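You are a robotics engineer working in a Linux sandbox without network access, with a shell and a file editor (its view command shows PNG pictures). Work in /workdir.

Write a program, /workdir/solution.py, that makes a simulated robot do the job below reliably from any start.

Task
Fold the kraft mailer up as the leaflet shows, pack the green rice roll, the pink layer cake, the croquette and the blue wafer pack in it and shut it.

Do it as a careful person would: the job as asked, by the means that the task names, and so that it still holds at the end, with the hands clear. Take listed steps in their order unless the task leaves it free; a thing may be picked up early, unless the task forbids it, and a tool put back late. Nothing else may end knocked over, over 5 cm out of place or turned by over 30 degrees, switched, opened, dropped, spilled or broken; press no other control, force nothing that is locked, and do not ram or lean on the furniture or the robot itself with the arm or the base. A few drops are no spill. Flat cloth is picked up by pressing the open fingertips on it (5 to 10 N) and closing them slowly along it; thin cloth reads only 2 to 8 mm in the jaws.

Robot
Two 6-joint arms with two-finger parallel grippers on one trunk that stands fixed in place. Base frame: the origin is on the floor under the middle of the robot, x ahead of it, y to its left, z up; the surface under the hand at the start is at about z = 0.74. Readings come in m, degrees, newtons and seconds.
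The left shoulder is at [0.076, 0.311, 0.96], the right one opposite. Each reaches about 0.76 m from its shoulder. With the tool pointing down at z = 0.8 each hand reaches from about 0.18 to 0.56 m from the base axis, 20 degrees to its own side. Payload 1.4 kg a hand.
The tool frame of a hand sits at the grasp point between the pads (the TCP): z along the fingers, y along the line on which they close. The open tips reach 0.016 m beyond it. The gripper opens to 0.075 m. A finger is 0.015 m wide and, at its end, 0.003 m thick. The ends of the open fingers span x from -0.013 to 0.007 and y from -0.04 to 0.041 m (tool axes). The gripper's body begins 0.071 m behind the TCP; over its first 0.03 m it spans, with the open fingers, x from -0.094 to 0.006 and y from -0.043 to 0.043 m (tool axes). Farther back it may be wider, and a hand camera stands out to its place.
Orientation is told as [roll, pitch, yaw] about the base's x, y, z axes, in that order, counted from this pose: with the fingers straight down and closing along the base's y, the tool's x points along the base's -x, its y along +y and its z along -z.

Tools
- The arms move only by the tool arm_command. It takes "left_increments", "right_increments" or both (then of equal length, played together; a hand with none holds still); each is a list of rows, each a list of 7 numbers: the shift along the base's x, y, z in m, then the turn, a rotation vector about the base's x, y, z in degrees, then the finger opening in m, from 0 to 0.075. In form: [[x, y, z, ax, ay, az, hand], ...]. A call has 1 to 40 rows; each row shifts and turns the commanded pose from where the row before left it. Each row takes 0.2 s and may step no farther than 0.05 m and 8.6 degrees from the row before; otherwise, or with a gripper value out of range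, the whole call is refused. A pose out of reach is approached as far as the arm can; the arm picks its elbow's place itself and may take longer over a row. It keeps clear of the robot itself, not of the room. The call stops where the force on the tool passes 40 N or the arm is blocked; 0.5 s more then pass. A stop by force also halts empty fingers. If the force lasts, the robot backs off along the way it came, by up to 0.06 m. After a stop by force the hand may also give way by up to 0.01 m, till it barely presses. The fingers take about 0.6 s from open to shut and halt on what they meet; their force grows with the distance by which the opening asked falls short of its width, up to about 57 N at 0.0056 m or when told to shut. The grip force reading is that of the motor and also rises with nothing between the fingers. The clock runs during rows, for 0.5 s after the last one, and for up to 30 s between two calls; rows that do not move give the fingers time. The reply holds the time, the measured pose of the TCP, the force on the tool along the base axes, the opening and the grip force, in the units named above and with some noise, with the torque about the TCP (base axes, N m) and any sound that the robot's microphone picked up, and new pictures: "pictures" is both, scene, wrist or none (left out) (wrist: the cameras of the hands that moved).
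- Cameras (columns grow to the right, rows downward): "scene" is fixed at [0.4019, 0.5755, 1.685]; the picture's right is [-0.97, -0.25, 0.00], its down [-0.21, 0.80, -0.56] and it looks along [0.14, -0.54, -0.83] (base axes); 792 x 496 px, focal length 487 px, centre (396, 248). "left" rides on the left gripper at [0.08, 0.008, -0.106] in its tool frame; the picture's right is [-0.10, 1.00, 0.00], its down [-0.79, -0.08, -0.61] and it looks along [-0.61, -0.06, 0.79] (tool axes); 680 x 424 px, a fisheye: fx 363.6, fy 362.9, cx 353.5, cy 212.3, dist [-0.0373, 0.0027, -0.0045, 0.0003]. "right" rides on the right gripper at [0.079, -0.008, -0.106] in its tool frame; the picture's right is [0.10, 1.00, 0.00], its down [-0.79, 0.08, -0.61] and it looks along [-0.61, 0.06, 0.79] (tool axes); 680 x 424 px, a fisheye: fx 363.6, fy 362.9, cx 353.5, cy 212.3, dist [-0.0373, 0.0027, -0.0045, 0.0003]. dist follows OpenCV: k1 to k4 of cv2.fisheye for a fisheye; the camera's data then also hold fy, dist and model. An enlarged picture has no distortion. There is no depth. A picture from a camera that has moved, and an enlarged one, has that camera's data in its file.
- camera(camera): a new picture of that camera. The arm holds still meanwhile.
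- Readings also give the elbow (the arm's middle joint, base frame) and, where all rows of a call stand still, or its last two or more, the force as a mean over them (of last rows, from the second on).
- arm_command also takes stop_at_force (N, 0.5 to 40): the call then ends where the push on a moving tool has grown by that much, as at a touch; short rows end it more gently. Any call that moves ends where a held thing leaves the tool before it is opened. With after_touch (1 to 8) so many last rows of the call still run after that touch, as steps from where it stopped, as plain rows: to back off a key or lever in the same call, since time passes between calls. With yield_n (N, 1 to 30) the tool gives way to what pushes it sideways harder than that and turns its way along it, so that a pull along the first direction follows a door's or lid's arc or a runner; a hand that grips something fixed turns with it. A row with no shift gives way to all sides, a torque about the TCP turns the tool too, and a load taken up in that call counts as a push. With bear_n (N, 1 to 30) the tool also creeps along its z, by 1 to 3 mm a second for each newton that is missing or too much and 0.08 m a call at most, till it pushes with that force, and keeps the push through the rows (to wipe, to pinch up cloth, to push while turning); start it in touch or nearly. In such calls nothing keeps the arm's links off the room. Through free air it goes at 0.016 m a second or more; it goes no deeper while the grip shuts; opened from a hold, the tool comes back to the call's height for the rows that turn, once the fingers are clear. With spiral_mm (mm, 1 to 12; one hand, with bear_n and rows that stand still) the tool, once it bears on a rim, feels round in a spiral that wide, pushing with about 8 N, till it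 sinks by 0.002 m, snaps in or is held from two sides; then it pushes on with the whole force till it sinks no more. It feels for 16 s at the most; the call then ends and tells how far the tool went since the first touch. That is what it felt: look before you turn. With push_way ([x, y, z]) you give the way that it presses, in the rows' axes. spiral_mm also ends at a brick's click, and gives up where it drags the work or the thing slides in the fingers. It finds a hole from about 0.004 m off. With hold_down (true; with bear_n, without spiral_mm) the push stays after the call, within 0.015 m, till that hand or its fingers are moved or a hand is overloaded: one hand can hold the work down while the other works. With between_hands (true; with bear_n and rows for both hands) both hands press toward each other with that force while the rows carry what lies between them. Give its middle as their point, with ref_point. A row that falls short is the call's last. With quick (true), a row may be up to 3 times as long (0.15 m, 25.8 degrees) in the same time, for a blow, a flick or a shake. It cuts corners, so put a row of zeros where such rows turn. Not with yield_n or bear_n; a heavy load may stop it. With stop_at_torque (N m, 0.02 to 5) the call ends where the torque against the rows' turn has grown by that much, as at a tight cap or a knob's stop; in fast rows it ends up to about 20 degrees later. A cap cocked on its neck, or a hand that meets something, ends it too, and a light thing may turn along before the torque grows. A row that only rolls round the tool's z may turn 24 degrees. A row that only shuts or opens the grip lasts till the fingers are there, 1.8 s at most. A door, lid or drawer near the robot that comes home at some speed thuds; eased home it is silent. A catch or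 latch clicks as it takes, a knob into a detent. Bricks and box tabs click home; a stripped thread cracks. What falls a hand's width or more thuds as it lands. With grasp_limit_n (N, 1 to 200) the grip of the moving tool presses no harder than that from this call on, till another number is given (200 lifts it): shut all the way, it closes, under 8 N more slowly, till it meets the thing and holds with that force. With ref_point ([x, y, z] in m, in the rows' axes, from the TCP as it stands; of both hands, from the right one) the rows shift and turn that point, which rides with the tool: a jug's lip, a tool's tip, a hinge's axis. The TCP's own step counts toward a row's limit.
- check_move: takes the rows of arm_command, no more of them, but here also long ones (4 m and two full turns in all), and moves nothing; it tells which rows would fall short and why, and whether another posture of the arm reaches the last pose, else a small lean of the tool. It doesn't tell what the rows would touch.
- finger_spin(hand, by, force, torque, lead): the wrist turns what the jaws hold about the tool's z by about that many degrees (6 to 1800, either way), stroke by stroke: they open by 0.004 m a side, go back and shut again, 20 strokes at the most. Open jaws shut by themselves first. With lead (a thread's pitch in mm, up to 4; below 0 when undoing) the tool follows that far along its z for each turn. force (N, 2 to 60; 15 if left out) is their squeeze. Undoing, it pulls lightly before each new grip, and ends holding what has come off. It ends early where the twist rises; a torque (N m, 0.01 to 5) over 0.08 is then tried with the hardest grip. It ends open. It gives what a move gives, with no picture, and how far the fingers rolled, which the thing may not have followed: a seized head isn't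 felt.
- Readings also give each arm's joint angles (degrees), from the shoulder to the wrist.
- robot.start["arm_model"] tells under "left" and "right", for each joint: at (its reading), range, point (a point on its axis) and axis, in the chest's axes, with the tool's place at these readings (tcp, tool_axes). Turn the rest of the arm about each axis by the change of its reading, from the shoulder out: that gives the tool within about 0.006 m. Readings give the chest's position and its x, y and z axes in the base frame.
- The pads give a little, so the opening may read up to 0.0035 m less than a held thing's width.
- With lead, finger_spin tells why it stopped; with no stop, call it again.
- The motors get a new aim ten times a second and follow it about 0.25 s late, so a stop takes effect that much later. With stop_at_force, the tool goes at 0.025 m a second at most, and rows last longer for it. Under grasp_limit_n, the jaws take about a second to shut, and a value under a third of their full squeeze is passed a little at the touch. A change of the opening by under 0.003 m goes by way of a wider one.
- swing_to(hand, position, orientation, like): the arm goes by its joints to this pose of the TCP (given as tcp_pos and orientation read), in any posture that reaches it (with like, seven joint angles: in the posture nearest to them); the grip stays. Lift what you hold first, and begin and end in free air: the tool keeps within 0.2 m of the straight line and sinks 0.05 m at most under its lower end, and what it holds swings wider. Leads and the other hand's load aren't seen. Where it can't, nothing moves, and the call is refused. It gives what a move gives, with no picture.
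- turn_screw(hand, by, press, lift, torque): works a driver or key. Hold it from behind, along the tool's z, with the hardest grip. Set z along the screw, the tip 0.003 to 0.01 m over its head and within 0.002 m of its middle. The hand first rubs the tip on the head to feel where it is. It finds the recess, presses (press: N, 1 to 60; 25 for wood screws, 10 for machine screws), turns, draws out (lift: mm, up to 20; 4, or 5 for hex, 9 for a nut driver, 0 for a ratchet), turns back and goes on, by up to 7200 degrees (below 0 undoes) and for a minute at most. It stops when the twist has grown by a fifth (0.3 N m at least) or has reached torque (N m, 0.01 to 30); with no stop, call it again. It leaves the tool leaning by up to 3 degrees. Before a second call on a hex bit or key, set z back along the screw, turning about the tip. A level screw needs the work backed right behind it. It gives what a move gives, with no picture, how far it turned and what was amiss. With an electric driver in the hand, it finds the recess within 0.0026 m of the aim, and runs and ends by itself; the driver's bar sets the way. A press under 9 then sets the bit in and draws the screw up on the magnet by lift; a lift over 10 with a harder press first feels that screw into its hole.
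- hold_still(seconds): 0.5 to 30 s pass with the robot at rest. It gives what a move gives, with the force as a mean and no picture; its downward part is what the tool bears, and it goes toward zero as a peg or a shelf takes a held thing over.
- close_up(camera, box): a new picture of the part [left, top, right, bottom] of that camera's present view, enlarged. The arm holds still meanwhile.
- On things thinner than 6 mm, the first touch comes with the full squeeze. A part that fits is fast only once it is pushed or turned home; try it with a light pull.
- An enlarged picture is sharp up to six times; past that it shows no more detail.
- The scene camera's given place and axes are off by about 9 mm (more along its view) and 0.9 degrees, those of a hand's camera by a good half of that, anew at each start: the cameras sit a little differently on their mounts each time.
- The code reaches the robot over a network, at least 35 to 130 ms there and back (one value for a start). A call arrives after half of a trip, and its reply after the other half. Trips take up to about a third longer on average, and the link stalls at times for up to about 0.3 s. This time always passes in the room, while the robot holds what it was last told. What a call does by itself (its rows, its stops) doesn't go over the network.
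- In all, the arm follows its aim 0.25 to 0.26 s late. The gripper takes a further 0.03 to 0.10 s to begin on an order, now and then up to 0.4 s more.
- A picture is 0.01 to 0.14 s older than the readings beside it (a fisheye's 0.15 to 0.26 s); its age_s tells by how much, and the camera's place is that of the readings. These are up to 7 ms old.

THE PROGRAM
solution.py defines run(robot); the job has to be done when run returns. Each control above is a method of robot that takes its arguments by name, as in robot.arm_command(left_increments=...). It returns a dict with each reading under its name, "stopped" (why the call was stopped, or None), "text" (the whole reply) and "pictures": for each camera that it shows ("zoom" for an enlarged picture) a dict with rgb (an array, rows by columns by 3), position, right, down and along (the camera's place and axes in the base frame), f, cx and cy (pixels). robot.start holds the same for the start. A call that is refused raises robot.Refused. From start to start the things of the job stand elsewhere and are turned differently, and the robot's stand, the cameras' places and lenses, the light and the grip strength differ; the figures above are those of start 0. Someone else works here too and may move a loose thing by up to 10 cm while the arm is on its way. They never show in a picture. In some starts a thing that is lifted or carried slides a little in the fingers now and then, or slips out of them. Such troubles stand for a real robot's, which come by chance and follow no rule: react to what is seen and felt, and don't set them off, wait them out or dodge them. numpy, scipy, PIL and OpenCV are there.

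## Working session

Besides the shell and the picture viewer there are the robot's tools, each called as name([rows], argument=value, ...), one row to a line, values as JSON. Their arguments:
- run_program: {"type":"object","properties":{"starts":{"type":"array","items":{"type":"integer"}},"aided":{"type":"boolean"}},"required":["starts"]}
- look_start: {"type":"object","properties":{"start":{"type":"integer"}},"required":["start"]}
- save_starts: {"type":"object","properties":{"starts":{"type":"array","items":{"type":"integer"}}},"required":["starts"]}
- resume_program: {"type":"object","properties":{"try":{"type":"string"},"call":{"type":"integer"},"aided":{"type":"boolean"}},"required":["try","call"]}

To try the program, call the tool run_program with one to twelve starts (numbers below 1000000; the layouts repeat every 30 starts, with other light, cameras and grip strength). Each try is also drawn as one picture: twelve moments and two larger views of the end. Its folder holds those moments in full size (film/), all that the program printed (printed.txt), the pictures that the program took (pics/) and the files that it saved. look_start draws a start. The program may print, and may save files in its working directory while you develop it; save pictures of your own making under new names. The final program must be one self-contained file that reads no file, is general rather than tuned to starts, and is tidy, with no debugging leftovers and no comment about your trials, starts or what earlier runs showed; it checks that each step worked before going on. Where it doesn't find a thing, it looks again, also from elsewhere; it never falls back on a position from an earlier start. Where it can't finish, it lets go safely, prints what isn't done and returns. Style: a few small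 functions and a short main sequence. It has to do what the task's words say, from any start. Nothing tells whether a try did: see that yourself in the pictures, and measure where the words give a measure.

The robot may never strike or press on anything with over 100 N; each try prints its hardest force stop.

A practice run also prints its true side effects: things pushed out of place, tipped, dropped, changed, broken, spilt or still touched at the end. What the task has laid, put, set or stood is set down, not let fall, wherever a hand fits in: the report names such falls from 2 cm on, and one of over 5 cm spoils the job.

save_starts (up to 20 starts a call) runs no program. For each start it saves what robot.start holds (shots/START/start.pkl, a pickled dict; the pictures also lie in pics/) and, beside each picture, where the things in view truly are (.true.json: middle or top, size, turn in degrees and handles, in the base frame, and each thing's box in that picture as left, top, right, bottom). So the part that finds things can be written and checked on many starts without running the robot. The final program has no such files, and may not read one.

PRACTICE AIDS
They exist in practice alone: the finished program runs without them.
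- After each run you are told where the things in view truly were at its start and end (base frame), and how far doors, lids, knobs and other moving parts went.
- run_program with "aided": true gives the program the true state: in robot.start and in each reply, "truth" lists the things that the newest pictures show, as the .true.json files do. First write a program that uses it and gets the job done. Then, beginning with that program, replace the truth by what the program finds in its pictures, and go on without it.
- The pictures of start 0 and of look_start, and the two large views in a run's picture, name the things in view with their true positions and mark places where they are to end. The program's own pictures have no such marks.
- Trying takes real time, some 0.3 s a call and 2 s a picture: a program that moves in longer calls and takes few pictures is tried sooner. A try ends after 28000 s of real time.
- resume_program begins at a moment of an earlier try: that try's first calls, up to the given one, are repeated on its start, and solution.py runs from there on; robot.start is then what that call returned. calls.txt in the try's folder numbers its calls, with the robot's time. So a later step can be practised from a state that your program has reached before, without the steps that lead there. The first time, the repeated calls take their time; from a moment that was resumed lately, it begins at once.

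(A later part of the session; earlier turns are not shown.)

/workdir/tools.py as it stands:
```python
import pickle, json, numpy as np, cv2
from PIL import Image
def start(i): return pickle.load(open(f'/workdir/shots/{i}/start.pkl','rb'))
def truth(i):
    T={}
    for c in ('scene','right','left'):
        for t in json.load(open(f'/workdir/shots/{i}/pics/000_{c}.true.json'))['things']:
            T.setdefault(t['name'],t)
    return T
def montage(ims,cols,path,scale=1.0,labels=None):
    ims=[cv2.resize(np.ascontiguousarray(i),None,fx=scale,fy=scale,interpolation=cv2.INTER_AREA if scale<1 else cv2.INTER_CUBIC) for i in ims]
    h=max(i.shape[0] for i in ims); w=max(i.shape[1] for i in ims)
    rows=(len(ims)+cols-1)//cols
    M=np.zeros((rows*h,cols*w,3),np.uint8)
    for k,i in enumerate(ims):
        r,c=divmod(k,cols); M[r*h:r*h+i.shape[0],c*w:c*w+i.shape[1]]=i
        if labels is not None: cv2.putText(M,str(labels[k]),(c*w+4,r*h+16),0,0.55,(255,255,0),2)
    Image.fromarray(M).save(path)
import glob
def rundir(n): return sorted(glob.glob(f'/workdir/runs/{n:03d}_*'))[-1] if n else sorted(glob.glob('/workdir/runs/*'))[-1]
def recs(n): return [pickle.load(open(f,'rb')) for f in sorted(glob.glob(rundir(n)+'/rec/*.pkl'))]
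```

```bash
cd /workdir && cat > tmp/sat.py <<'E'
import glob,os,numpy as np
from PIL import Image
res={}
for r in sorted(glob.glob('runs/*_start*'))+sorted(glob.glob('shots/*')):
    n=r.split('start')[-1] if 'runs' in r else r.split('/')[-1]
    if n in res: continue
    row=[]
    for c in ('left','right','scene'):
        f=glob.glob(r+'/pics/000_%s.png'%c)
        if not f: break
        im=np.array(Image.open(f[0]).convert('RGB'))
        row.append(((im.min(2)>=250).mean(),(im.max(2)>=250).mean(),np.median(im)))
    if len(row)==3: res[n]=row
print(len(res))
for k in range(3):
    s=sorted(res.items(),key=lambda kv:-kv[1][k][1])[:6]
    print(k,[(n,np.round(v[k],2).tolist()) for n,v in s])
    s=sorted(res.items(),key=lambda kv:kv[1][k][2])[:6]
    print(k,'dark',[(n,np.round(v[k],2).tolist()) for n,v in s])
E
python tmp/sat.py; ls runs/141_start412/pics | head -60; cat runs/141_start412/printed.txt; cat src/c_belief.py
```

```text
171
0 [('77', [0.19, 0.7, 252.0]), ('215', [0.03, 0.31, 192.0]), ('372', [0.04, 0.08, 168.0]), ('23', [0.02, 0.06, 167.0]), ('121', [0.02, 0.05, 165.0]), ('207', [0.01, 0.05, 181.0])]
0 dark [('406', [0.0, 0.0, 94.0]), ('202', [0.0, 0.0, 96.0]), ('22', [0.0, 0.0, 97.0]), ('326', [0.0, 0.0, 101.0]), ('136', [0.0, 0.0, 103.0]), ('10', [0.0, 0.0, 105.0])]
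1 [('412', [0.61, 0.73, 254.0]), ('338', [0.03, 0.15, 154.0]), ('102', [0.05, 0.1, 180.0]), ('147', [0.05, 0.06, 142.0]), ('26', [0.04, 0.06, 179.0]), ('372', [0.04, 0.05, 162.0])]
1 dark [('407', [0.0, 0.0, 88.0]), ('50', [0.0, 0.0, 97.0]), ('128', [0.0, 0.0, 100.0]), ('161', [0.0, 0.0, 100.0]), ('60', [0.0, 0.0, 101.0]), ('123', [0.0, 0.0, 101.0])]
2 [('422', [0.09, 0.2, 175.0]), ('338', [0.05, 0.16, 178.0]), ('91', [0.08, 0.13, 145.0]), ('10', [0.01, 0.12, 146.0]), ('414', [0.06, 0.11, 148.0]), ('151', [0.08, 0.1, 163.0])]
2 dark [('146', [0.0, 0.0, 84.0]), ('346', [0.0, 0.0, 92.0]), ('214', [0.0, 0.0, 94.0]), ('102', [0.0, 0.0, 99.0]), ('1', [0.0, 0.0, 104.0]), ('93', [0.0, 0.0, 105.0])]
000_left.json
000_left.png
000_right.json
000_right.png
000_scene.json
000_scene.png
003_left.json
003_left.png
004_right.json
004_right.png
005_scene.json
005_scene.png
009_right.json
009_right.png
010_scene.json
010_scene.png
013_right.json
013_right.png
014_scene.json
014_scene.png
017_left.json
017_left.png
021_left.json
021_left.png
022_scene.json
022_scene.png
025_left.json
025_left.png
026_right.json
026_right.png
027_scene.json
027_scene.png
036_left.json
036_left.png
037_right.json
037_right.png
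038_scene.json
038_scene.png
042_left.json
042_left.png
043_right.json
043_right.png
044_scene.json
044_scene.png
054_left.json
054_left.png
055_right.json
055_right.png
056_scene.json
056_scene.png
066_left.json
066_left.png
067_right.json
067_right.png
068_scene.json
068_scene.png
077_left.json
077_left.png
078_right.json
078_right.png
Stopped: a hand could not get to where it is needed. Not done: lay out, crease front, raise back, turn round, raise front, first ears, second ears, first side, second side, centre box, pack, clear lanes, return trays, right wing, left wing, tuck in, shut lid
# ---------------------------------------------------------------- seeing

def white_balance(picture):
    """Gains for red, green and blue that give the light blue table a set colour in this camera's pictures."""
    rgb = cv2.blur(picture['rgb'].astype(np.float32), (5, 5))
    x, y, _ = on_plane(picture, np.indices(rgb.shape[:2])[::-1].transpose(1, 2, 0) + 0.5, TABLE).transpose(2, 0, 1)
    colours = rgb[(np.abs(x - 0.5) < 0.2) & (np.abs(y) < 0.6)]
    colours = colours[colours.mean(1) > 0.6 * np.percentile(colours.mean(1), 75)]
    ranked = colours[np.argsort(colours[:, 2] / colours[:, 0])]
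    return np.array([133, 151, 166]) / np.median(ranked[int(0.75 * len(ranked)):int(0.92 * len(ranked))], 0)


def warmth(rgb):
    """How much redder than blue each pixel is, and how bright."""
    image = cv2.GaussianBlur(rgb.astype(np.float32), (0, 0), 0.8)
    return (image[..., 0] - image[..., 2]) / (image[..., 0] + image[..., 2] + 40), image.mean(2)


def finger_apex(picture, guess, zoom=4, half=48):
    """The pixel at the very end of the dark finger near the guessed pixel, or None."""
    x0, y0 = int(guess[0] - half), int(guess[1] - half)
    grey = picture['rgb'][y0:y0 + 2 * half + 20, x0:x0 + 2 * half].astype(np.float32).max(2)
    grey = cv2.resize(cv2.GaussianBlur(grey, (0, 0), 0.6), None, fx=zoom, fy=zoom, interpolation=cv2.INTER_CUBIC)
    level = 0.6 * np.percentile(grey, 3) + 0.4 * np.percentile(grey, 70)
    for _ in range(2):
        dark = cv2.morphologyEx((grey < level).astype(np.uint8), cv2.MORPH_OPEN, np.ones((2 * zoom, 2 * zoom)))
        n, labels, stats, _ = cv2.connectedComponentsWithStats(dark)
        blobs = [k for k in range(1, n) if 6 * zoom < stats[k, 1] < len(grey) - 12 * zoom
                 and stats[k, 1] + stats[k, 3] == len(grey)]
        if not blobs:
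            return None
        ys, xs = np.nonzero(labels == max(blobs, key=lambda k: stats[k, 4]))
        top = ys.min()
        x = xs[ys < top + 3 * zoom].mean()
        beyond = grey[top - 6 * zoom:top - 3 * zoom, max(0, int(x) - 4 * zoom):int(x) + 4 * zoom]
        level = 0.5 * (grey[top + 6 * zoom, int(x)] + np.median(beyond))
    return np.array([x0 + (x + 0.5) / zoom, y0 + top / zoom])


class Belief:
    """One Kalman filter for the errors of both arms and all cameras, and for the mailer's place and creases.

    Each joint has a fixed error, one that drifts as it turns, and play that trails its last motion.
    A posture is an array of two rows: the joints' readings, and the side (-1 to 1) their play is on.
    """
    FIXED = {'left': slice(0, 6), 'right': slice(24, 30)}
    DRIFT = {'left': slice(6, 12), 'right': slice(30, 36)}
    PLAY = {'left': slice(12, 18), 'right': slice(36, 42)}
    MOUNT = {'left': slice(18, 24), 'right': slice(42, 48), 'scene': slice(48, 54)}
    CARD = slice(54, 57 + len(CREASES))
    DRIFT_SD = np.radians([0.5, 0.4, 0.4, 0.5, 0.5, 0.5])
    STRIDE = np.r_[0.03, 0.03, np.radians([12] + [30] * len(CREASES))]

    def __init__(self, chains):
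        self.chains = chains
        self.x = np.zeros(self.CARD.stop)
        sd = np.full(len(self.x), 1e-3)
        for hand in HANDS:
            sd[self.FIXED[hand]] = np.radians([1.0, 1.5, 1.5, 2.0, 2.0, 2.0])
            sd[self.DRIFT[hand]] = self.DRIFT_SD
            self.x[self.PLAY[hand]], sd[self.PLAY[hand]] = np.radians(0.2), np.radians(0.15)
            sd[self.MOUNT[hand]] = [0.005] * 3 + [0.009] * 3
        sd[self.MOUNT['scene']] = [0.01] * 3 + [0.014] * 3
        self.P = np.diag(sd ** 2)
        self.seen_from = {}
        self.table_edge = 0.1

    def card(self, x=None):
        return Card((self.x if x is None else x)[self.CARD])

    def index(self, crease):
        return self.CARD.start + 3 + CREASES.index(crease)

    def loosen(self, mm, degrees):
        """The mailer may have been shifted and turned by about so much, and its creases may have eased a little."""
        k = np.arange(self.CARD.start, self.CARD.stop)
        self.P[k, k] += np.r_[mm / 1000, mm / 1000, np.radians([degrees] + [0.7] * len(CREASES))] ** 2

    def expect(self, crease, degrees, give):
        k = self.index(crease)
        self.x[k], self.P[k], self.P[:, k] = np.radians(degrees), 0.0, 0.0
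        self.P[k, k] = np.radians(give) ** 2

    def doubt(self, crease, degrees):
        self.P[self.index(crease), self.index(crease)] += np.radians(degrees) ** 2

    def kept(self, hand, q):
        """How much of each joint's changing error still holds at q."""
        moved = np.abs(q - self.seen_from.get(hand, q))
        return np.exp(-0.5 * (moved / 0.9) ** 2 - moved / 6.0)

    def advance(self, hand, q):
        keep, k = 0.995 * self.kept(hand, q), self.DRIFT[hand]
        self.x[k] *= keep
        self.P[k] *= keep[:, None]
        self.P[:, k] *= keep
        self.P[k, k] += np.diag(self.DRIFT_SD ** 2 * (1 - keep ** 2))
        self.seen_from[hand] = q

    def joint_error(self, hand, posture, x=None):
        x = self.x if x is None else x
        return x[self.FIXED[hand]] + self.kept(hand, posture[0]) * x[self.DRIFT[hand]] - posture[1] * x[self.PLAY[hand]]

    def correction(self, hand, posture, x=None):
        """The rigid motion that takes the hand from where it is read to where it truly is."""
        p0, R0, _, _ = self.chains[hand].forward(posture[0])
        p1, R1, _, _ = self.chains[hand].forward(posture[0] + self.joint_error(hand, posture, x))
        R = R1 @ R0.T
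        return R, p1 - R @ p0

    def camera(self, picture, x=None):
        """The picture with its camera's true pose, and how that pose changes with the state."""
        x = self.x if x is None else x
        name, posture = picture['camera'], picture.get('posture')
        axes = np.array([picture['right'], picture['down'], picture['along']]).T
        mount = x[self.MOUNT[name]]
        position, axes = picture['position'] + axes @ mount[:3], axes @ turn(mount[3:])
        J = np.zeros((6, len(x)))
        if name in HANDS:
            R, t = self.correction(name, posture, x)
            position, axes = R @ position + t, R @ axes
            J[:, self.FIXED[name]] = J[:, self.DRIFT[name]] = self.chains[name].jacobian(posture[0], position)
            J[:, self.PLAY[name]] = -J[:, self.FIXED[name]] * posture[1]
        J[:, self.MOUNT[name]] = np.kron(np.eye(2), axes)
        return dict(picture, position=position, right=axes[:, 0], down=axes[:, 1], along=axes[:, 2]), J

    def calibrate_mount(self, picture, tcp, tool, opening):
        """Find the hand camera's place on the gripper from both fingertips in its picture."""
        k = self.MOUNT[picture['camera']]
        tips = tcp + np.array([[0.0055, s * (opening / 2 + 0.0016), 0.0155] for s in (-1, 1)]) @ tool.T
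        axes = np.array([picture['right'], picture['down'], picture['along']]).T

        def pixels(mount):
            right, down, along = (axes @ turn(mount[3:])).T
            return project(dict(picture, position=picture['position'] + axes @ mount[:3],
                                right=right, down=down, along=along), tips).ravel()

        found = [finger_apex(picture, guess) for guess in pixels(self.x[k]).reshape(2, 2)]
        if found[0] is None or found[1] is None:
            return False
        x, J = self.x, np.zeros((4, len(self.x)))
        for _ in range(3):
            J[:, k] = np.array([pixels(x[k] + d) - pixels(x[k]) for d in 1e-5 * np.eye(6)]).T / 1e-5
            surprise = np.ravel(found) - pixels(x[k]) + J @ (x - self.x)
            S = J @ self.P @ J.T + 0.4 ** 2 * np.eye(4)
            gain = self.P @ J.T @ np.linalg.inv(S)
            x = self.x + gain @ surprise
        if surprise @ np.linalg.solve(S, surprise) > 25:
            return False
        self.x, self.P = x, self.P - gain @ J @ self.P
        return True

    def outline(self, picture, x):
        """The mailer's outline in a picture: pixels, outward normals, and their rates of change with the state."""
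        cam, Jcam = self.camera(picture, x)
        card = self.card(x)
        points, out, faces = card.rim()
        sight = unit(points - cam['position'])
        away = unit(np.cross(sight, np.cross(out, faces)))
        away *= np.sign(np.sum(away * out, 1))[:, None]
        points = points + HALF_CARD * faces * np.sign(np.sum(away * faces, 1))[:, None]
        pixels = project(cam, points)
        height, width = picture['rgb'].shape[:2]
        keep = (np.abs(pixels - [width / 2, height / 2]) < [width / 2 - 3, height / 2 - 3]).all(1)
        keep &= sight @ cam['along'] > 0.3
        for gap in (0.001, 0.003):
            keep &= card.hit(cam['position'], unit(points + gap * away - cam['position']))[0] < 0
        points, pixels, away, panels = points[keep], pixels[keep], away[keep], RIM_PANEL[keep]
        rate = np.stack([project(cam, points + d) - pixels for d in 1e-5 * np.eye(3)], -1) / 1e-5
        along = unit(np.einsum('nij,nj->ni', rate, np.cross(out, faces)[keep]))
        normal = along[:, ::-1] * [1, -1]
        normal *= np.sign(np.einsum('ni,nij,nj->n', normal, rate, away))[:, None]
        G = np.einsum('ni,nij->nj', normal, rate)
        J = -np.hstack([G, np.cross(points - cam['position'], G)]) @ Jcam
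        J[:, self.CARD] = np.einsum('nkj,nj->nk', card.motion(points, panels), G)
        return pixels, normal, J, panels

    def update(self, pictures, unsure=(), guesses=(), lost=False):
        """Fit the state to pictures, searching for the mailer's place and for the creases that are unsure.

        The search starts from the fit to the nearest edges, from each guess at other crease angles and,
        if the mailer is lost, from places round about.
        """
        views = [(picture, *warmth(picture['rgb'])) for picture in pictures]
        for picture in pictures:
            if picture['camera'] in HANDS:
                self.advance(picture['camera'], picture['posture'][0])
        prior, free = (self.x.copy(), self.P.copy()), [0, 1, 2] + [3 + CREASES.index(crease) for crease in unsure]

        def fit_from(state):
            self.x, self.P = prior[0].copy(), prior[1].copy()
            moved = state != self.x[self.CARD]
            if moved.any():
                self.x[self.CARD] = state
                self.P[self.CARD, self.CARD] += np.diag((moved * self.STRIDE / 4) ** 2)
                self.loosen(4, 2)
            for view in views:
                self.fit_edges(*view)
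            return self.cover(views)(self.x[self.CARD]) - 0.02 * moved.any(), self.x, self.P

        before, first = self.cover(views), prior[0][self.CARD]
        fits = [fit_from(first)]
        start = self.x[self.CARD]  #D
        better = self.climb(self.cover(views), self.x[self.CARD], free)
        if (better != self.x[self.CARD]).any():
            fits.append(fit_from(np.where(better != self.x[self.CARD], better, first)))
        for guess in guesses:
            state = np.r_[first[:3], [np.radians(guess[c]) if c in guess else a for c, a in zip(CREASES, first[3:])]]
            fits.append(fit_from(self.climb(before, state, free)))
        if lost:
            fits += [fit_from(self.climb(before, state, free)) for state in (first, *self.far_places(before, first))]
        _, self.x, self.P = max(fits, key=lambda fit: fit[0])
        self.overlap = fits[0][0], max(fit[0] for fit in fits), (self.x[self.CARD] - start) * (np.abs(self.x[self.CARD] - start) > self.STRIDE / 6)  #D

    def cover(self, views):
        """A function that tells how well the mailer in a given state covers the kraft in these views, and no table."""
        ballots = []
        for picture, warm, light in views:
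            cam, warm, light = self.camera(picture)[0], warm[2::4, 2::4], light[2::4, 2::4]
            x, y, _ = on_plane(cam, np.indices(warm.shape)[::-1].transpose(1, 2, 0) * 4 + 2.5, TABLE).transpose(2, 0, 1)
            kraft = (warm > 0.09) & (light > 45) & (np.abs(x - self.table_edge - 0.23) < 0.22) & (np.abs(y) < 0.5)
            ballots.append((cam, (kraft * 1.0 - ((warm < -0.05) & (light > 70))) / max(kraft.sum(), 600)))

        def score(state):
            rim, total = Card(state).rim()[0], 0.0
            for cam, votes in ballots:
                pixels = np.clip(np.round(project(cam, rim) / 4 - 0.6), -500, 500).astype(np.int32)
                mask = np.zeros(votes.shape, np.uint8)
                for k in range(len(NAMES)):
                    cv2.fillPoly(mask, [pixels[RIM_PANEL == k]], 1)
                total += votes[mask > 0].sum() / len(ballots)
            return total

        return score

    def climb(self, cover, state, free):
        """The state, changed in its free entries for as long as that pays in cover."""
        def score(jump):
            return (cover(state + jump) - 0.02 * jump[:3].any() - 0.008 * np.count_nonzero(jump[3:])
                    - 0.003 * np.abs(jump / self.STRIDE).sum())

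        steps = [size * row for row in np.diag(self.STRIDE)[free] for size in (-3, -2, -1, -0.5, -0.25, 0.25, 0.5, 1, 2, 3)]
        jump = np.zeros_like(self.STRIDE)
        best = score(jump)
        for _ in range(12):
            scores = [score(jump + step) for step in steps]
            if max(scores) <= best:
                break
            jump, best = jump + steps[np.argmax(scores)], max(scores)
        return state + jump

    @staticmethod
    def far_places(cover, state):
        """The two best of many places round about for the mailer, with its creases as they are."""
        jumps = np.mgrid[-0.105:0.11:0.035, -0.105:0.11:0.035, -1.5:1.6:0.25].reshape(3, -1).T
        return sorted(state + np.pad(jumps, ((0, 0), (0, len(CREASES)))), key=cover)[-2:]

    def fit_edges(self, picture, warm, light):
        """Fit the state to the edges between card and table near the expected outline."""
        x, spread = self.x, self.P
        information = np.linalg.inv(self.P)
        for tolerance in (6.0, 4.0, 2.5, 1.5, 1.0, 0.8):
            pixels, normal, J, panels = self.outline(picture, x)
            if len(pixels) < 10:
                return
            reach = np.minimum(2.5 * np.sqrt(np.einsum('ni,ij,nj->n', J, spread, J)) + 2 * tolerance, 70)
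            steps = np.arange(-int(reach.max()) - 5, int(reach.max()) + 5.5, 0.5)
            line = pixels[:, None] + steps[None, :, None] * normal[:, None]
            w, lit = sample(warm, line), sample(light, line) > 45
            edge = (w[:, 6:-10] - w[:, 10:-6]) * (lit[:, :-16] & lit[:, 16:] & (w[:, :-16] > 0.09) & (w[:, 16:] < 0.02))
            steps = steps[8:-8]
            edge *= np.abs(steps) <= reach[:, None]
            peak = (edge[:, 1:-1] >= edge[:, :-2]) & (edge[:, 1:-1] > edge[:, 2:]) & (edge[:, 1:-1] > 0.04)
            nearest = np.where(peak, np.abs(steps[1:-1]), np.inf).argmin(1) + 1
            ok = peak.any(1)
            if ok.sum() < 10:
                return
            offset, Jk = steps[nearest][ok], J[ok]
            step = np.zeros_like(x)
            for scale in np.geomspace(max(np.median(np.abs(offset)), tolerance), tolerance, 6):
                weight = 1 / (1 + ((offset - Jk @ step) / scale) ** 2) ** 2 / (1.5 * scale) ** 2
                spread = np.linalg.inv(information + (Jk.T * weight) @ Jk)
                step = spread @ (Jk.T @ (weight * offset) - information @ (x - self.x))
            x = x + step
        self.x, self.P = x, (spread + spread.T) / 2
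        self.__dict__.setdefault("trace",{})[picture['camera']] = (pixels, pixels[ok] + offset[:, None] * normal[ok], np.abs(offset - Jk @ step) < 2)  #D
```

```bash
cd /workdir && cat src/d_rig.py src/e_find.py src/f_flat.py src/k_main.py
```

```text
# ---------------------------------------------------------------- moving

class Hand:
    """One arm's readings and the pose that it was last told."""
    LAG = np.radians([0.18, 0.45, 0.42, 0.35, 0.22, 0.22])
    STIFFNESS = np.array([80.0, 80.0, 80.0, 40.0, 12.0, 15.0])
    push = np.zeros(3)
    astray = False

    def __init__(self, name, belief, reply):
        self.name, self.belief, self.chain = name, belief, belief.chains[name]
        self.sense = np.zeros(6)
        self.read(reply)
        self.told_opening = float(np.clip(self.opening, 0, 0.075))
        self.settle()

    def read(self, reply):
        self.q = np.radians(reply[self.name + '_joint angles'])[Chain.JOINTS]
        self.tcp = np.array(reply[self.name + '_tcp_pos'])
        self.tool = Rotation.from_euler('xyz', reply[self.name + '_orientation'], degrees=True).as_matrix() @ DOWN
        self.force = np.array(reply[self.name + '_wrist_force'])  #D
        self.opening, self.squeeze = reply[self.name + '_gripper_width'], reply[self.name + '_grip_force']

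    def settle(self):
        """Take it that the arm has been told to stay where it is."""
        self.told, self.push = (self.tcp, self.tool), np.zeros(3)
        self.aim = self.pose()
        self.aim_q = self.q + self.belief.joint_error(self.name, self.posture())

    def take_back(self, rows, metres, degrees):
        """The first of these last rows fell short by so much and the others were not played. Returns the way lost."""
        goal, (p, R) = self.told[0], self.told
        for row in np.array(rows)[:0:-1]:
            p, R = p - row[:3], turn(-np.radians(row[3:6])) @ R
        self.settle()
        self.astray = True
        self.told = p - metres * unit(rows[0][:3]), turn(-np.radians(degrees) * unit(rows[0][3:6])) @ R
        return np.linalg.norm(goal - self.told[0])

    def posture(self):
        return np.array([self.q, self.sense])

    def pose(self):
        """Where the point between the fingertips truly is, and the tool's axes."""
        R, t = self.belief.correction(self.name, self.posture())
        return R @ (self.tcp + TIP * self.tool[:, 2]) + t, R @ self.tool

    def reaches(self, tip, R, stretch=0.495):
        """Whether the arm takes this pose with some play left in its joints and the wrist no farther out than so."""
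        q, miss = self.chain.inverse(tip - TIP * R[:, 2], R, self.chain.zero)
        points = self.chain.forward(q)[2]
        spare = np.minimum(q - self.chain.limits[:, 0], self.chain.limits[:, 1] - q).min()
        return miss < 1e-3 and spare > 0.07 and np.linalg.norm(points[3] - points[1]) < stretch

    def within_reach(self, tip, R, stretch=0.475):
        """These axes, leaned towards the shoulder as far as the arm needs to reach tip with a bent elbow."""
        across = np.cross(UP, self.chain.points[1] - tip)
        leaned = (spin(across, lean) @ R for lean in range(0, 66, 3))
        return next((axes for axes in leaned if self.reaches(tip, axes, stretch)), R)

    def steer(self, tip, R, push):
        """The TCP pose to ask for so that the fingertips truly come to tip and push there with a force."""
        q, miss = self.chain.inverse(tip - TIP * R[:, 2], R, self.aim_q)
        if miss > 0.08:
            raise Failed(f'the {self.name} hand cannot reach where it is needed')
        self.sense = np.clip(self.sense + (q - self.aim_q) / np.radians(0.25), -1, 1)
        self.aim, self.aim_q, self.push = (tip, R), q, push
        self.miss = miss  #D
        lean = push @ self.chain.jacobian(q, tip)[:3] / self.STIFFNESS
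        q = q - self.belief.joint_error(self.name, np.array([q, self.sense])) + self.sense * self.LAG + lean
        return self.chain.forward(np.clip(q, *self.chain.limits.T))[:2]

    def row(self, tip, R, opening, push):
        """The row of arm_command that takes the hand there from where it was last told to be."""
        p, R = self.steer(tip, R, push)
        shift, angle = p - self.told[0], np.degrees(rotvec(R @ self.told[1].T))
        cut = min(1.0, 0.049 / (np.linalg.norm(shift) + 1e-9), 8.5 / (np.linalg.norm(angle) + 1e-9))
        self.told = (self.told[0] + cut * shift, turn(np.radians(cut * angle)) @ self.told[1])
        self.told_opening = float(np.clip(opening, 0, 0.075))
        return [*map(float, cut * shift), *map(float, cut * angle), self.told_opening]


class Rig:
    """The robot, moved by where its fingertips are truly to go."""
    clicks = 0
    moving = False

    def __init__(self, robot):
        self.robot = robot
        start = robot.start
        self.belief = Belief({h: Chain(start['arm_model'][h], np.array(start['chest position'])) for h in HANDS})
        self.hands = {h: Hand(h, self.belief, start) for h in HANDS}
        self.gains = {camera: white_balance(picture) for camera, picture in start['pictures'].items()}
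        self.holds, self.packed, self.strokes_back = {}, set(), []
        self.room = (-0.3, 0.3)
        self.lid_hand, self.front_hand = HANDS

    def station(self, half, reach):
        """The x, y and bearing of the place nearest the robot's middle that has so much free table to each side."""
        right, left = self.room
        half = min(half, (left - right) / 2)
        y = np.clip(0.0, right + half, left - half)
        return reach - y * y, y, 95 * y

    def wait(self, seconds):
        self.take(self.robot.hold_still(seconds=seconds))
        self.moving = False

    def take(self, reply):
        for hand in self.hands.values():
            hand.read(reply)
        self.reply = reply  #D
        self.clicks += sum(line.count('click') for line in reply['text'].split('\n') if line.startswith('heard'))
        return reply

    def picture(self, camera):
        """A new picture, taken with the arms at rest since a picture is older than the readings beside it."""
        if self.moving:
            self.wait(0.5)
        picture = dict(self.robot.camera(camera=camera)['pictures'][camera], camera=camera)
        picture['rgb'] = np.clip(picture['rgb'] * self.gains[camera] + 0.5, 0, 255).astype(np.uint8)
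        if camera in HANDS:
            picture['posture'] = self.hands[camera].posture()
        return picture

    def plan(self, goals, speed, turning):
        """The rows, played together, that lead each named hand straight to its (tip, axes, opening, push)."""
        legs, count = {}, 1
        for name, goal in goals.items():
            hand = self.hands[name]
            tip, R, opening, push = (*goal, np.zeros(3))[:4]
            tip, R = hand.aim[0] if tip is None else tip, hand.aim[1] if R is None else R
            swing = rotvec(R @ hand.aim[1].T)
            shift = tip - TIP * R[:, 2] - hand.aim[0] + TIP * hand.aim[1][:, 2]
            count = max(count, np.linalg.norm(shift) / speed, np.degrees(np.linalg.norm(swing)) / turning,
                        np.linalg.norm(push - hand.push) / 5.0)
            legs[name] = (*hand.aim, hand.told_opening, hand.push, tip, swing,
                          hand.told_opening if opening is None else opening, push)
        return [{name: self.hands[name].row(tip0 + s * (tip - tip0), turn(s * swing) @ R0,
                                            opening0 + s * (opening - opening0), push0 + s * (push - push0))
                 for name, (tip0, R0, opening0, push0, tip, swing, opening, push) in legs.items()}
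                for s in np.linspace(0, 1, 1 + int(np.ceil(count - 1e-6)))[1:]]

    def move(self, paths, speed=0.03, turning=7.5, rest=0, **options):
        """Lead each named hand through its list of (tip, axes, opening, push); None keeps what it had.

        The lists are played together. speed and turning are the most for one row.
        """
        rows, legs, before = [], [], {name: dict(vars(self.hands[name])) for name in paths}
        try:
            for k in range(max(len(path) for path in paths.values())):
                rows += self.plan({name: path[min(k, len(path) - 1)] for name, path in paths.items()}, speed, turning)
                legs += [k] * (len(rows) - len(legs))
        except Failed:
            for name in paths:
                vars(self.hands[name]).update(before[name])
            raise
        rows += [{name: [0.0] * 6 + row[6:] for name, row in rows[-1].items()}] * rest
        self.moving = True
        for first in range(0, len(rows), 40):
            chunk = {name + '_increments': [row[name] for row in rows[first:first + 40]] for name in paths}
            reply = self.take(self.robot.arm_command(**chunk, pictures='none', **options))
            short = re.findall(r'(left|right) hand out of reach.*?row (\d+).*?short by ([\d.]+) m and ([\d.]+)', reply['text'])
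            if not reply['stopped'] and not short:
                continue
            last = first + int(re.search(r'row (\d+)|$', reply['stopped'] or 'row ' + short[0][1]).group(1) or 1) - 1
            leg = legs[min(last, len(legs) - 1)]
            for name in paths:
                self.hands[name].told_opening = rows[last][name][6]
            if reply['stopped']:
                for hand in self.hands.values():
                    hand.settle()
                if 'left the tool' not in reply['stopped']:
                    raise Failed('a hand was stopped on its way')
            else:
                leg, lost = leg + 1, {name: (float(m), float(degrees)) for name, _, m, degrees in short}
                off = max(self.hands[name].take_back([row[name] for row in rows[last:]], *lost.get(name, (0, 0)))
                          for name in paths)
                if leg > legs[-1]:
                    if off > 0.035:
                        raise Failed('a hand could not get to where it is needed')
                    return
            return self.move({name: path[min(leg, len(path) - 1):] for name, path in paths.items()},
                             speed, turning, rest, **options)

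    def travel(self, goals):
        """Go straight through free air to a (tip, axes, opening) each, turning the way that the joints allow."""
        paths = {}
        for name, (tip, R, opening) in goals.items():
            hand = self.hands[name]
            q = hand.chain.inverse(tip - TIP * R[:, 2], R, hand.chain.zero)[0]
            count = 1 + int(np.abs(q - hand.aim_q).max() / np.radians(60))
            paths[name] = [(hand.aim[0] + s * (tip - hand.aim[0]), hand.chain.forward(hand.aim_q + s * (q - hand.aim_q))[1],
                            opening) for s in np.arange(1, count) / count] + [(tip, R, opening)]
        self.move(paths, speed=0.045)

    def look(self, *cameras, mm=2.0, unsure=(), guesses=(), lost=False):
        """Bring the belief up to date with new pictures, and return the mailer as it now is."""
        self.belief.loosen(mm, mm / 2)
        self.belief.update([self.picture(camera) for camera in cameras], unsure, guesses, lost)
        return self.belief.card()

    def park(self, *names, x=0.36):
        """Raise hands beside the mailer, with their cameras on it."""
        y = self.belief.card().origin[1]
        self.travel({name: (np.array([x, y + SIDE[name] * 0.25, 0.95]), tool_axes(UP, SIDE[name] * LEFT), 0.075)
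                     for name in names})
        for name in names:
            if self.hands[name].astray:
                self.reset(self.hands[name])

    def reset(self, hand):
        """Give an arm its pose outright, since after a row that fell short its aim is only roughly known."""
        angles = Rotation.from_matrix(hand.told[1] @ DOWN).as_euler('xyz', degrees=True)
        self.take(self.robot.swing_to(hand=hand.name, position=hand.told[0].tolist(), orientation=angles.tolist(),
                                      like=np.insert(np.degrees(hand.q), 2, 0.0).tolist()))
        hand.astray = False

    def press_on(self, name, point, axes, force):
        """Set a hand's shut fingertips down on a point and keep them pressing there."""
        self.travel({name: (point + UP * 0.1, axes, 0.0)})
        self.move({name: [(point + UP * 0.012, None, None)]}, speed=0.045)
        self.move({name: [(point - UP * 0.006, None, None)]}, speed=0.004)
        self.move({name: [(point, None, None, -force * UP)]})

    def lift_off(self, name, height=0.1):
        tip = self.hands[name].pose()[0]
        self.move({name: [(tip, None, None), (tip + UP * height, None, None)]}, speed=0.04)

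    def riding(self, name, panel):
        """A function that gives, for any state of the mailer, the hand's pose if it keeps its place on a panel."""
        card, k, (tip, axes) = self.belief.card(), NAMES.index(panel), self.hands[name].aim
        tip, axes = (tip - card.t[k]) @ card.R[k], card.R[k].T @ axes
        return lambda card: (card.R[k] @ tip + card.t[k], card.R[k] @ axes, 0.0)


# ---------------------------------------------------------------- finding things

CELL = 0.004
GRID = np.stack(np.meshgrid(np.arange(0.1, 0.85, CELL), np.arange(-0.72, 0.66, CELL), TABLE, indexing='ij'), -1)[:, :, 0]


def from_above(cam, image, z=TABLE):
    """A picture laid out on the grid of the table, zero where it does not reach."""
    points = GRID + UP * (z - TABLE)
    return sample(image, project(cam, points)) * (unit(points - cam['position']) @ cam['along'] > 0.4)


def blank_rings():
    """A band just inside and one just outside the flat blank's outline, centred on the base panel."""
    size = int(0.32 / CELL)
    mask = np.zeros((2 * size + 1, 2 * size + 1), np.uint8)
    for _, _, _, outline in PANELS.values():
        cv2.fillPoly(mask, [np.round(np.array(outline)[:, ::-1] / 1000 / CELL + size).astype(np.int32)], 1)
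    disc = cv2.getStructuringElement(cv2.MORPH_ELLIPSE, (11, 11))
    return (mask - cv2.erode(mask, disc)).astype(np.float32), (cv2.dilate(mask, disc) - mask).astype(np.float32)


def find_blank(belief, pictures):
    """The place at which the flat blank best fits all pictures."""
    maps = []
    for picture in pictures:
        cam, (warm, light) = belief.camera(picture)[0], warmth(picture['rgb'])
        maps.append([from_above(cam, (test & (light > 50)).astype(np.float32)) for test in (warm > 0.09, warm < -0.05)])
    rings, best = blank_rings(), (0.0, None)
    size = len(rings[0])
    for yaw in range(-180, 180, 4):
        warp = cv2.getRotationMatrix2D((size // 2, size // 2), yaw, 1.0)
        inner, outer = (cv2.warpAffine(ring, warp, (size, size)) / ring.sum() for ring in rings)
        total = 0.0
        for kraft, blue in maps:
            fit = (cv2.filter2D(kraft, -1, inner - 0.5 * outer, borderType=cv2.BORDER_CONSTANT)
                   + cv2.filter2D(blue, -1, outer - inner, borderType=cv2.BORDER_CONSTANT)) / 2
            total = total + cv2.dilate(fit, np.ones((7, 7))) + 0.2 * fit
        if total.max() > best[0]:
            best = (total.max(), [*GRID[np.unravel_index(total.argmax(), total.shape)][:2], np.radians(yaw)])
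    return best[1]


def table_edge(belief, pictures):
    """The x of the table's near edge."""
    table = np.zeros(GRID.shape[:2], bool)
    for picture in pictures:
        warm, light = (from_above(belief.camera(picture)[0], image) for image in warmth(picture['rgb']))
        table |= (light > 95) & (warm < -0.06) & (np.abs(GRID[..., 1]) < 0.45)
    rows = cv2.erode(table.astype(np.uint8), np.ones((7, 7))).sum(1) > 10
    return GRID[rows.argmax(), 0, 0] - 3 * CELL




# ---------------------------------------------------------------- the flat blank

def survey(rig, middle, calibrate=False):
    """Look at the flat blank from above with both hands and the scene camera."""
    rig.travel({name: (np.array([0.38, 0.5 * middle + side * 0.27, 0.97]), tool_axes(UP, side * LEFT), 0.075)
                for name, side in SIDE.items()})
    pictures = [rig.picture(camera) for camera in (*HANDS, 'scene')]
    belief = rig.belief
    for picture, hand in zip(pictures, rig.hands.values()):
        if calibrate:
            belief.calibrate_mount(picture, hand.tcp, hand.tool, hand.opening)
    belief.x[belief.CARD][:3] = find_blank(belief, pictures)
    belief.loosen(12, 3)
    belief.update(pictures)
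    return pictures


def drag(rig, shift, angle, beyond, force=10.0):
    """Press on the blank with both hands, and slide and turn it under them, aiming so far beyond the way's end."""
    hub = rig.belief.card().at(*HUB, 1.6)
    shift, angle = shift / 0.72, angle / 0.72 + np.clip(angle, -6, 6)
    above, landing, slide = {}, {}, {}
    for name, side in SIDE.items():
        way = np.array([hub + s * shift + spin(UP, (s - 0.5) * angle) @ LEFT * side * 0.085
                        for s in np.linspace(0, 1, 5)])
        way = np.vstack([way, way[-1] + beyond * unit(way[-1] - way[-2])])
        axes = [rig.hands[name].within_reach(p, tool_axes(leaning(side * LEFT, 10), -AHEAD)) for p in way]
        above[name] = [(way[0] + UP * z, axes[0], 0.0) for z in (0.05, 0.012)]
        landing[name] = [(way[0] - UP * 0.006, None, None)]
        slide[name] = [(way[0], None, None, -force * UP)] + [
            (p, R, None, force * (0.42 * ahead - UP)) for p, R, ahead in zip(way, axes, unit(np.gradient(way, axis=0)))]
    rig.move(above, speed=0.045)
    rig.move(landing, speed=0.004)
    rig.move(slide, speed=0.015)
    rig.move({name: [(hand.pose()[0], None, None), (hand.pose()[0] + UP * 0.05, None, None)]
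              for name, hand in rig.hands.items()})


def tray_edge(rig, name):
    """The y at which the tray on one hand's side begins, as told by the two snacks that lie side by side in it."""
    a, b = (search(rig, snack)[0] for snack in SNACKS if snack.hand == name)
    along = unit(a - b)
    tray = (a + b) / 2 + np.mgrid[-0.1:0.1:21j, -0.075:0.075:16j].reshape(2, -1).T @ [along, np.cross(UP, along)]
    return SIDE[name] * np.min(SIDE[name] * tray[tray[:, 0] < 0.62, 1], initial=0.4)


def look_round(rig):
    """Find the blank, the table's edge and the room between the trays."""
    rig.belief.table_edge = table_edge(rig.belief, survey(rig, 0.0, calibrate=True))
    rig.room = tray_edge(rig, 'right'), tray_edge(rig, 'left')


def lay_out(rig):
    """Bring the blank between the trays, with its front wall towards one hand and its lid towards the other."""
    edge, (x, middle, _) = rig.belief.table_edge, rig.station(0.245, 0.38)
    side = 1 if middle + 0.03 * rig.belief.card().axes[0, 0] > 0 else -1
    rig.lid_hand, rig.front_hand = HANDS[::side]
    yaw, beyond = 90 * side - 90, 0.016
    log('table', round(edge, 3), np.round(rig.room, 3).tolist(), round(middle, 3), side)  #D
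    survey(rig, middle)
    for _ in range(13):
        card = rig.belief.card()
        angle = wrap(yaw - card.yaw)
        y = rig.station(0.28, 0.38)[1] if abs(angle) > 50 else middle - 0.03 * side
        shift = np.array([max(x, edge + 0.1), y, TABLE]) - card.at(*HUB, 0)
        log('off', 1000 * shift, round(angle, 1))  #D
        if abs(angle) < 8 and np.linalg.norm(shift) < 0.02:
            return
        most = 50 if np.linalg.norm(shift) < 0.06 else 15
        shift, angle = shift * min(1.0, 0.09 / np.linalg.norm(shift)), np.clip(angle, -most, most)
        drag(rig, shift, angle, beyond)
        survey(rig, middle)
        now = rig.belief.card()
        moved = np.linalg.norm(now.at(*HUB, 0) - card.at(*HUB, 0)) + 0.0015 * abs(wrap(now.yaw - card.yaw))
        share = moved / (np.linalg.norm(shift) + 0.0015 * abs(angle))
        beyond = np.clip(beyond + np.interp(share, (0.2, 0.5, 1.1, 1.5), (0.016, 0, 0, -0.016)), 0.016, 0.06)
        log('share', round(share, 2), round(beyond, 3))  #D
    raise Failed('the blank could not be slid into place')


# ---------------------------------------------------------------- the job

STEPS = (look_round, lay_out, crease_front, raise_back, turn_round, raise_front, first_ears, second_ears, first_side,
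         second_side, centre_box, pack, clear_lanes, return_trays, right_wing, left_wing, tuck_in, shut_lid)


def let_go(rig):
    """Open both hands, draw them back and up, and see how the mailer stands."""
    troubles = Failed, rig.robot.Refused
    for name, hand in rig.hands.items():
        tip, axes = hand.pose()
        back = np.clip(0.93 - tip[2], 0, 0.08)
        with suppress(*troubles):
            rig.move({name: [(tip, axes, max(hand.opening, 0.012) + 0.012)]}, grasp_limit_n=200, rest=2)
            rig.move({name: [(tip + back * (0.4 * UP - axes[:, 2]), None, None)]}, speed=0.015)
    rig.holds.clear()
    for name in HANDS:
        with suppress(*troubles):
            rig.park(name)
    card = rig.belief.card()
    unrolled = [side for side in 'LR' if card.angle['inner ' + side] < 75]
    loose = [crease for crease in CREASES if crease.startswith(('front', 'back') if unrolled else ('lid', 'tuck', 'wing'))]
    guesses = [dict(zip(side_creases(side), angles)) for side in unrolled for angles in (SPRUNG, (90, 90, 90))]
    for crease in loose:
        rig.belief.doubt(crease, 4)
    rig.look(*HANDS, 'scene', mm=8, unsure=loose, guesses=guesses, lost=True)


def attempt(rig, step):
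    """Do a step, letting go and starting it afresh if it goes wrong. Returns what was wrong in the end, or None."""
    for _ in range(5):
        try:
            return step(rig)
        except (Failed, rig.robot.Refused) as error:
            trouble = error
            log('RETRY', step.__name__, error)  #D
            let_go(rig)
    return trouble


def run(robot):
    rig = Rig(robot)
    for k, step in enumerate(STEPS):
        trouble = attempt(rig, step)
        if trouble:
            print(f'Stopped: {trouble}. Not done:', ', '.join(s.__name__.replace('_', ' ') for s in STEPS[k:]))
            return
    print('The mailer is folded, packed and shut.')
```

```bash
cd /workdir && ls -d runs/*start77 runs/*start215 shots/77 shots/215 2>/dev/null; for r in runs/*start77 runs/*start215; do echo $r; tail -n 2 $r/printed.txt; done; cat > tmp/m.py <<'E'
import sys,glob,os
sys.path.insert(0,'/workdir')
from tools import *
fs=['runs/141_start412/pics/000_right.png','runs/141_start412/pics/004_right.png','runs/141_start412/pics/013_right.png']
for n in ('77','215'):
    d=sorted(glob.glob('runs/*start'+n)+glob.glob('shots/'+n))[-1]
    l=sorted(glob.glob(d+'/pics/*left.png'))
    fs+=[l[0],l[len(l)//3],l[2*len(l)//3]]
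montage([np.array(Image.open(f).convert('RGB')) for f in fs],3,'tmp/m.png',0.9,[f[5:] for f in fs])
E
python tmp/m.py; grep -n "rig.look\|rig.picture" src/*.py
```

```text
runs/101_start77
shots/215
runs/101_start77
Stopped: the pink layer cake could not be packed. Not done: pack, return trays, right wing, left wing, tuck in, shut lid
runs/*start215
src/f_flat.py:9:    pictures = [rig.picture(camera) for camera in (*HANDS, 'scene')]
src/g_walls.py:93:            card = rig.look(name)
src/g_walls.py:187:    card = rig.look(name)
src/g_walls.py:192:            card = rig.look(name, unsure=['front'])
src/g_walls.py:206:    card = rig.look(*HANDS, mm=4)
src/g_walls.py:228:    card = rig.look(*HANDS, mm=5)
src/g_walls.py:244:    if rig.look(*HANDS, unsure=['back']).angle['back'] < 68:
src/g_walls.py:259:    rig.look(rig.lid_hand)
src/g_walls.py:265:    if abs(wrap(rig.look(*HANDS, mm=6, unsure=['front', 'back']).yaw - yaw)) > 25:
src/g_walls.py:276:    card = rig.look(holder, unsure=['front', 'back'])
src/g_walls.py:286:    if rig.look(*HANDS, unsure=['front']).angle['front'] < 85:
src/h_sides.py:100:    if rig.look(name, 'scene', mm=5, unsure=creases, guesses=[dict.fromkeys(creases, 90)]).angle[creases[0]] < 30:
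src/h_sides.py:119:    card = rig.look(name, mm=5, unsure=creases[:1], guesses=[dict(zip(creases, (70, 80, 28)))])
src/h_sides.py:166:    card = rig.look(name, unsure=['back'])
src/h_sides.py:171:            card = rig.look(name, unsure=[f'{wall} ear {LETTER[name]}', 'back'])
src/h_sides.py:185:    if open_ears(rig.look(*HANDS, unsure=['back', 'back ear ' + LETTER[name], 'front ear ' + LETTER[name]]), name):
src/h_sides.py:204:    if rig.look(name, unsure=['back']).angle['back'] < 82:
src/h_sides.py:217:    rig.look(name)
src/h_sides.py:231:        card = rig.look(*HANDS, mm=4)
src/h_sides.py:238:    if not rig.look(*HANDS, 'scene', mm=5).near(*box_place(rig)):
src/i_pack.py:59:    sights = [snack.find(rig.belief, rig.picture(camera)) for camera in cameras]
src/i_pack.py:157:        picture = rig.picture(name)
src/i_pack.py:186:        if not rig.look(*HANDS, mm=4).near(*box_place(rig)):
src/i_pack.py:248:        picture = rig.picture(snack.hand)
src/i_pack.py:274:    picture = rig.picture(viewer)
src/j_lid.py:44:    rig.look(*HANDS, mm=4)
src/j_lid.py:47:    card, hold = rig.look('right'), lid_hold(rig)
src/j_lid.py:62:    belief, picture = rig.belief, rig.picture(camera)
src/j_lid.py:96:    card = rig.look('right', 'left')
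src/j_lid.py:105:        card = rig.look(*HANDS, mm=4)
src/j_lid.py:126:    return rig.look(*HANDS, mm=6)
src/j_lid.py:138:        card = rig.look(*HANDS, unsure=['tuck'])
src/j_lid.py:150:        if rig.look('left', guesses=[{'tuck': 60}]).angle['tuck'] > 80 and inside:
src/j_lid.py:159:    card = rig.look('left')
src/j_lid.py:171:    rig.look('right', mm=8)
src/j_lid.py:193:    card = rig.look(*HANDS, 'scene', mm=6, guesses=[{'lid': 63, 'tuck': 35}, {'wing L': 55}])
src/k_main.py:28:    rig.look(*HANDS, 'scene', mm=8, unsure=loose, guesses=guesses, lost=True)tail: cannot open 'runs/*start215/printed.txt' for reading: No such file or directory
```

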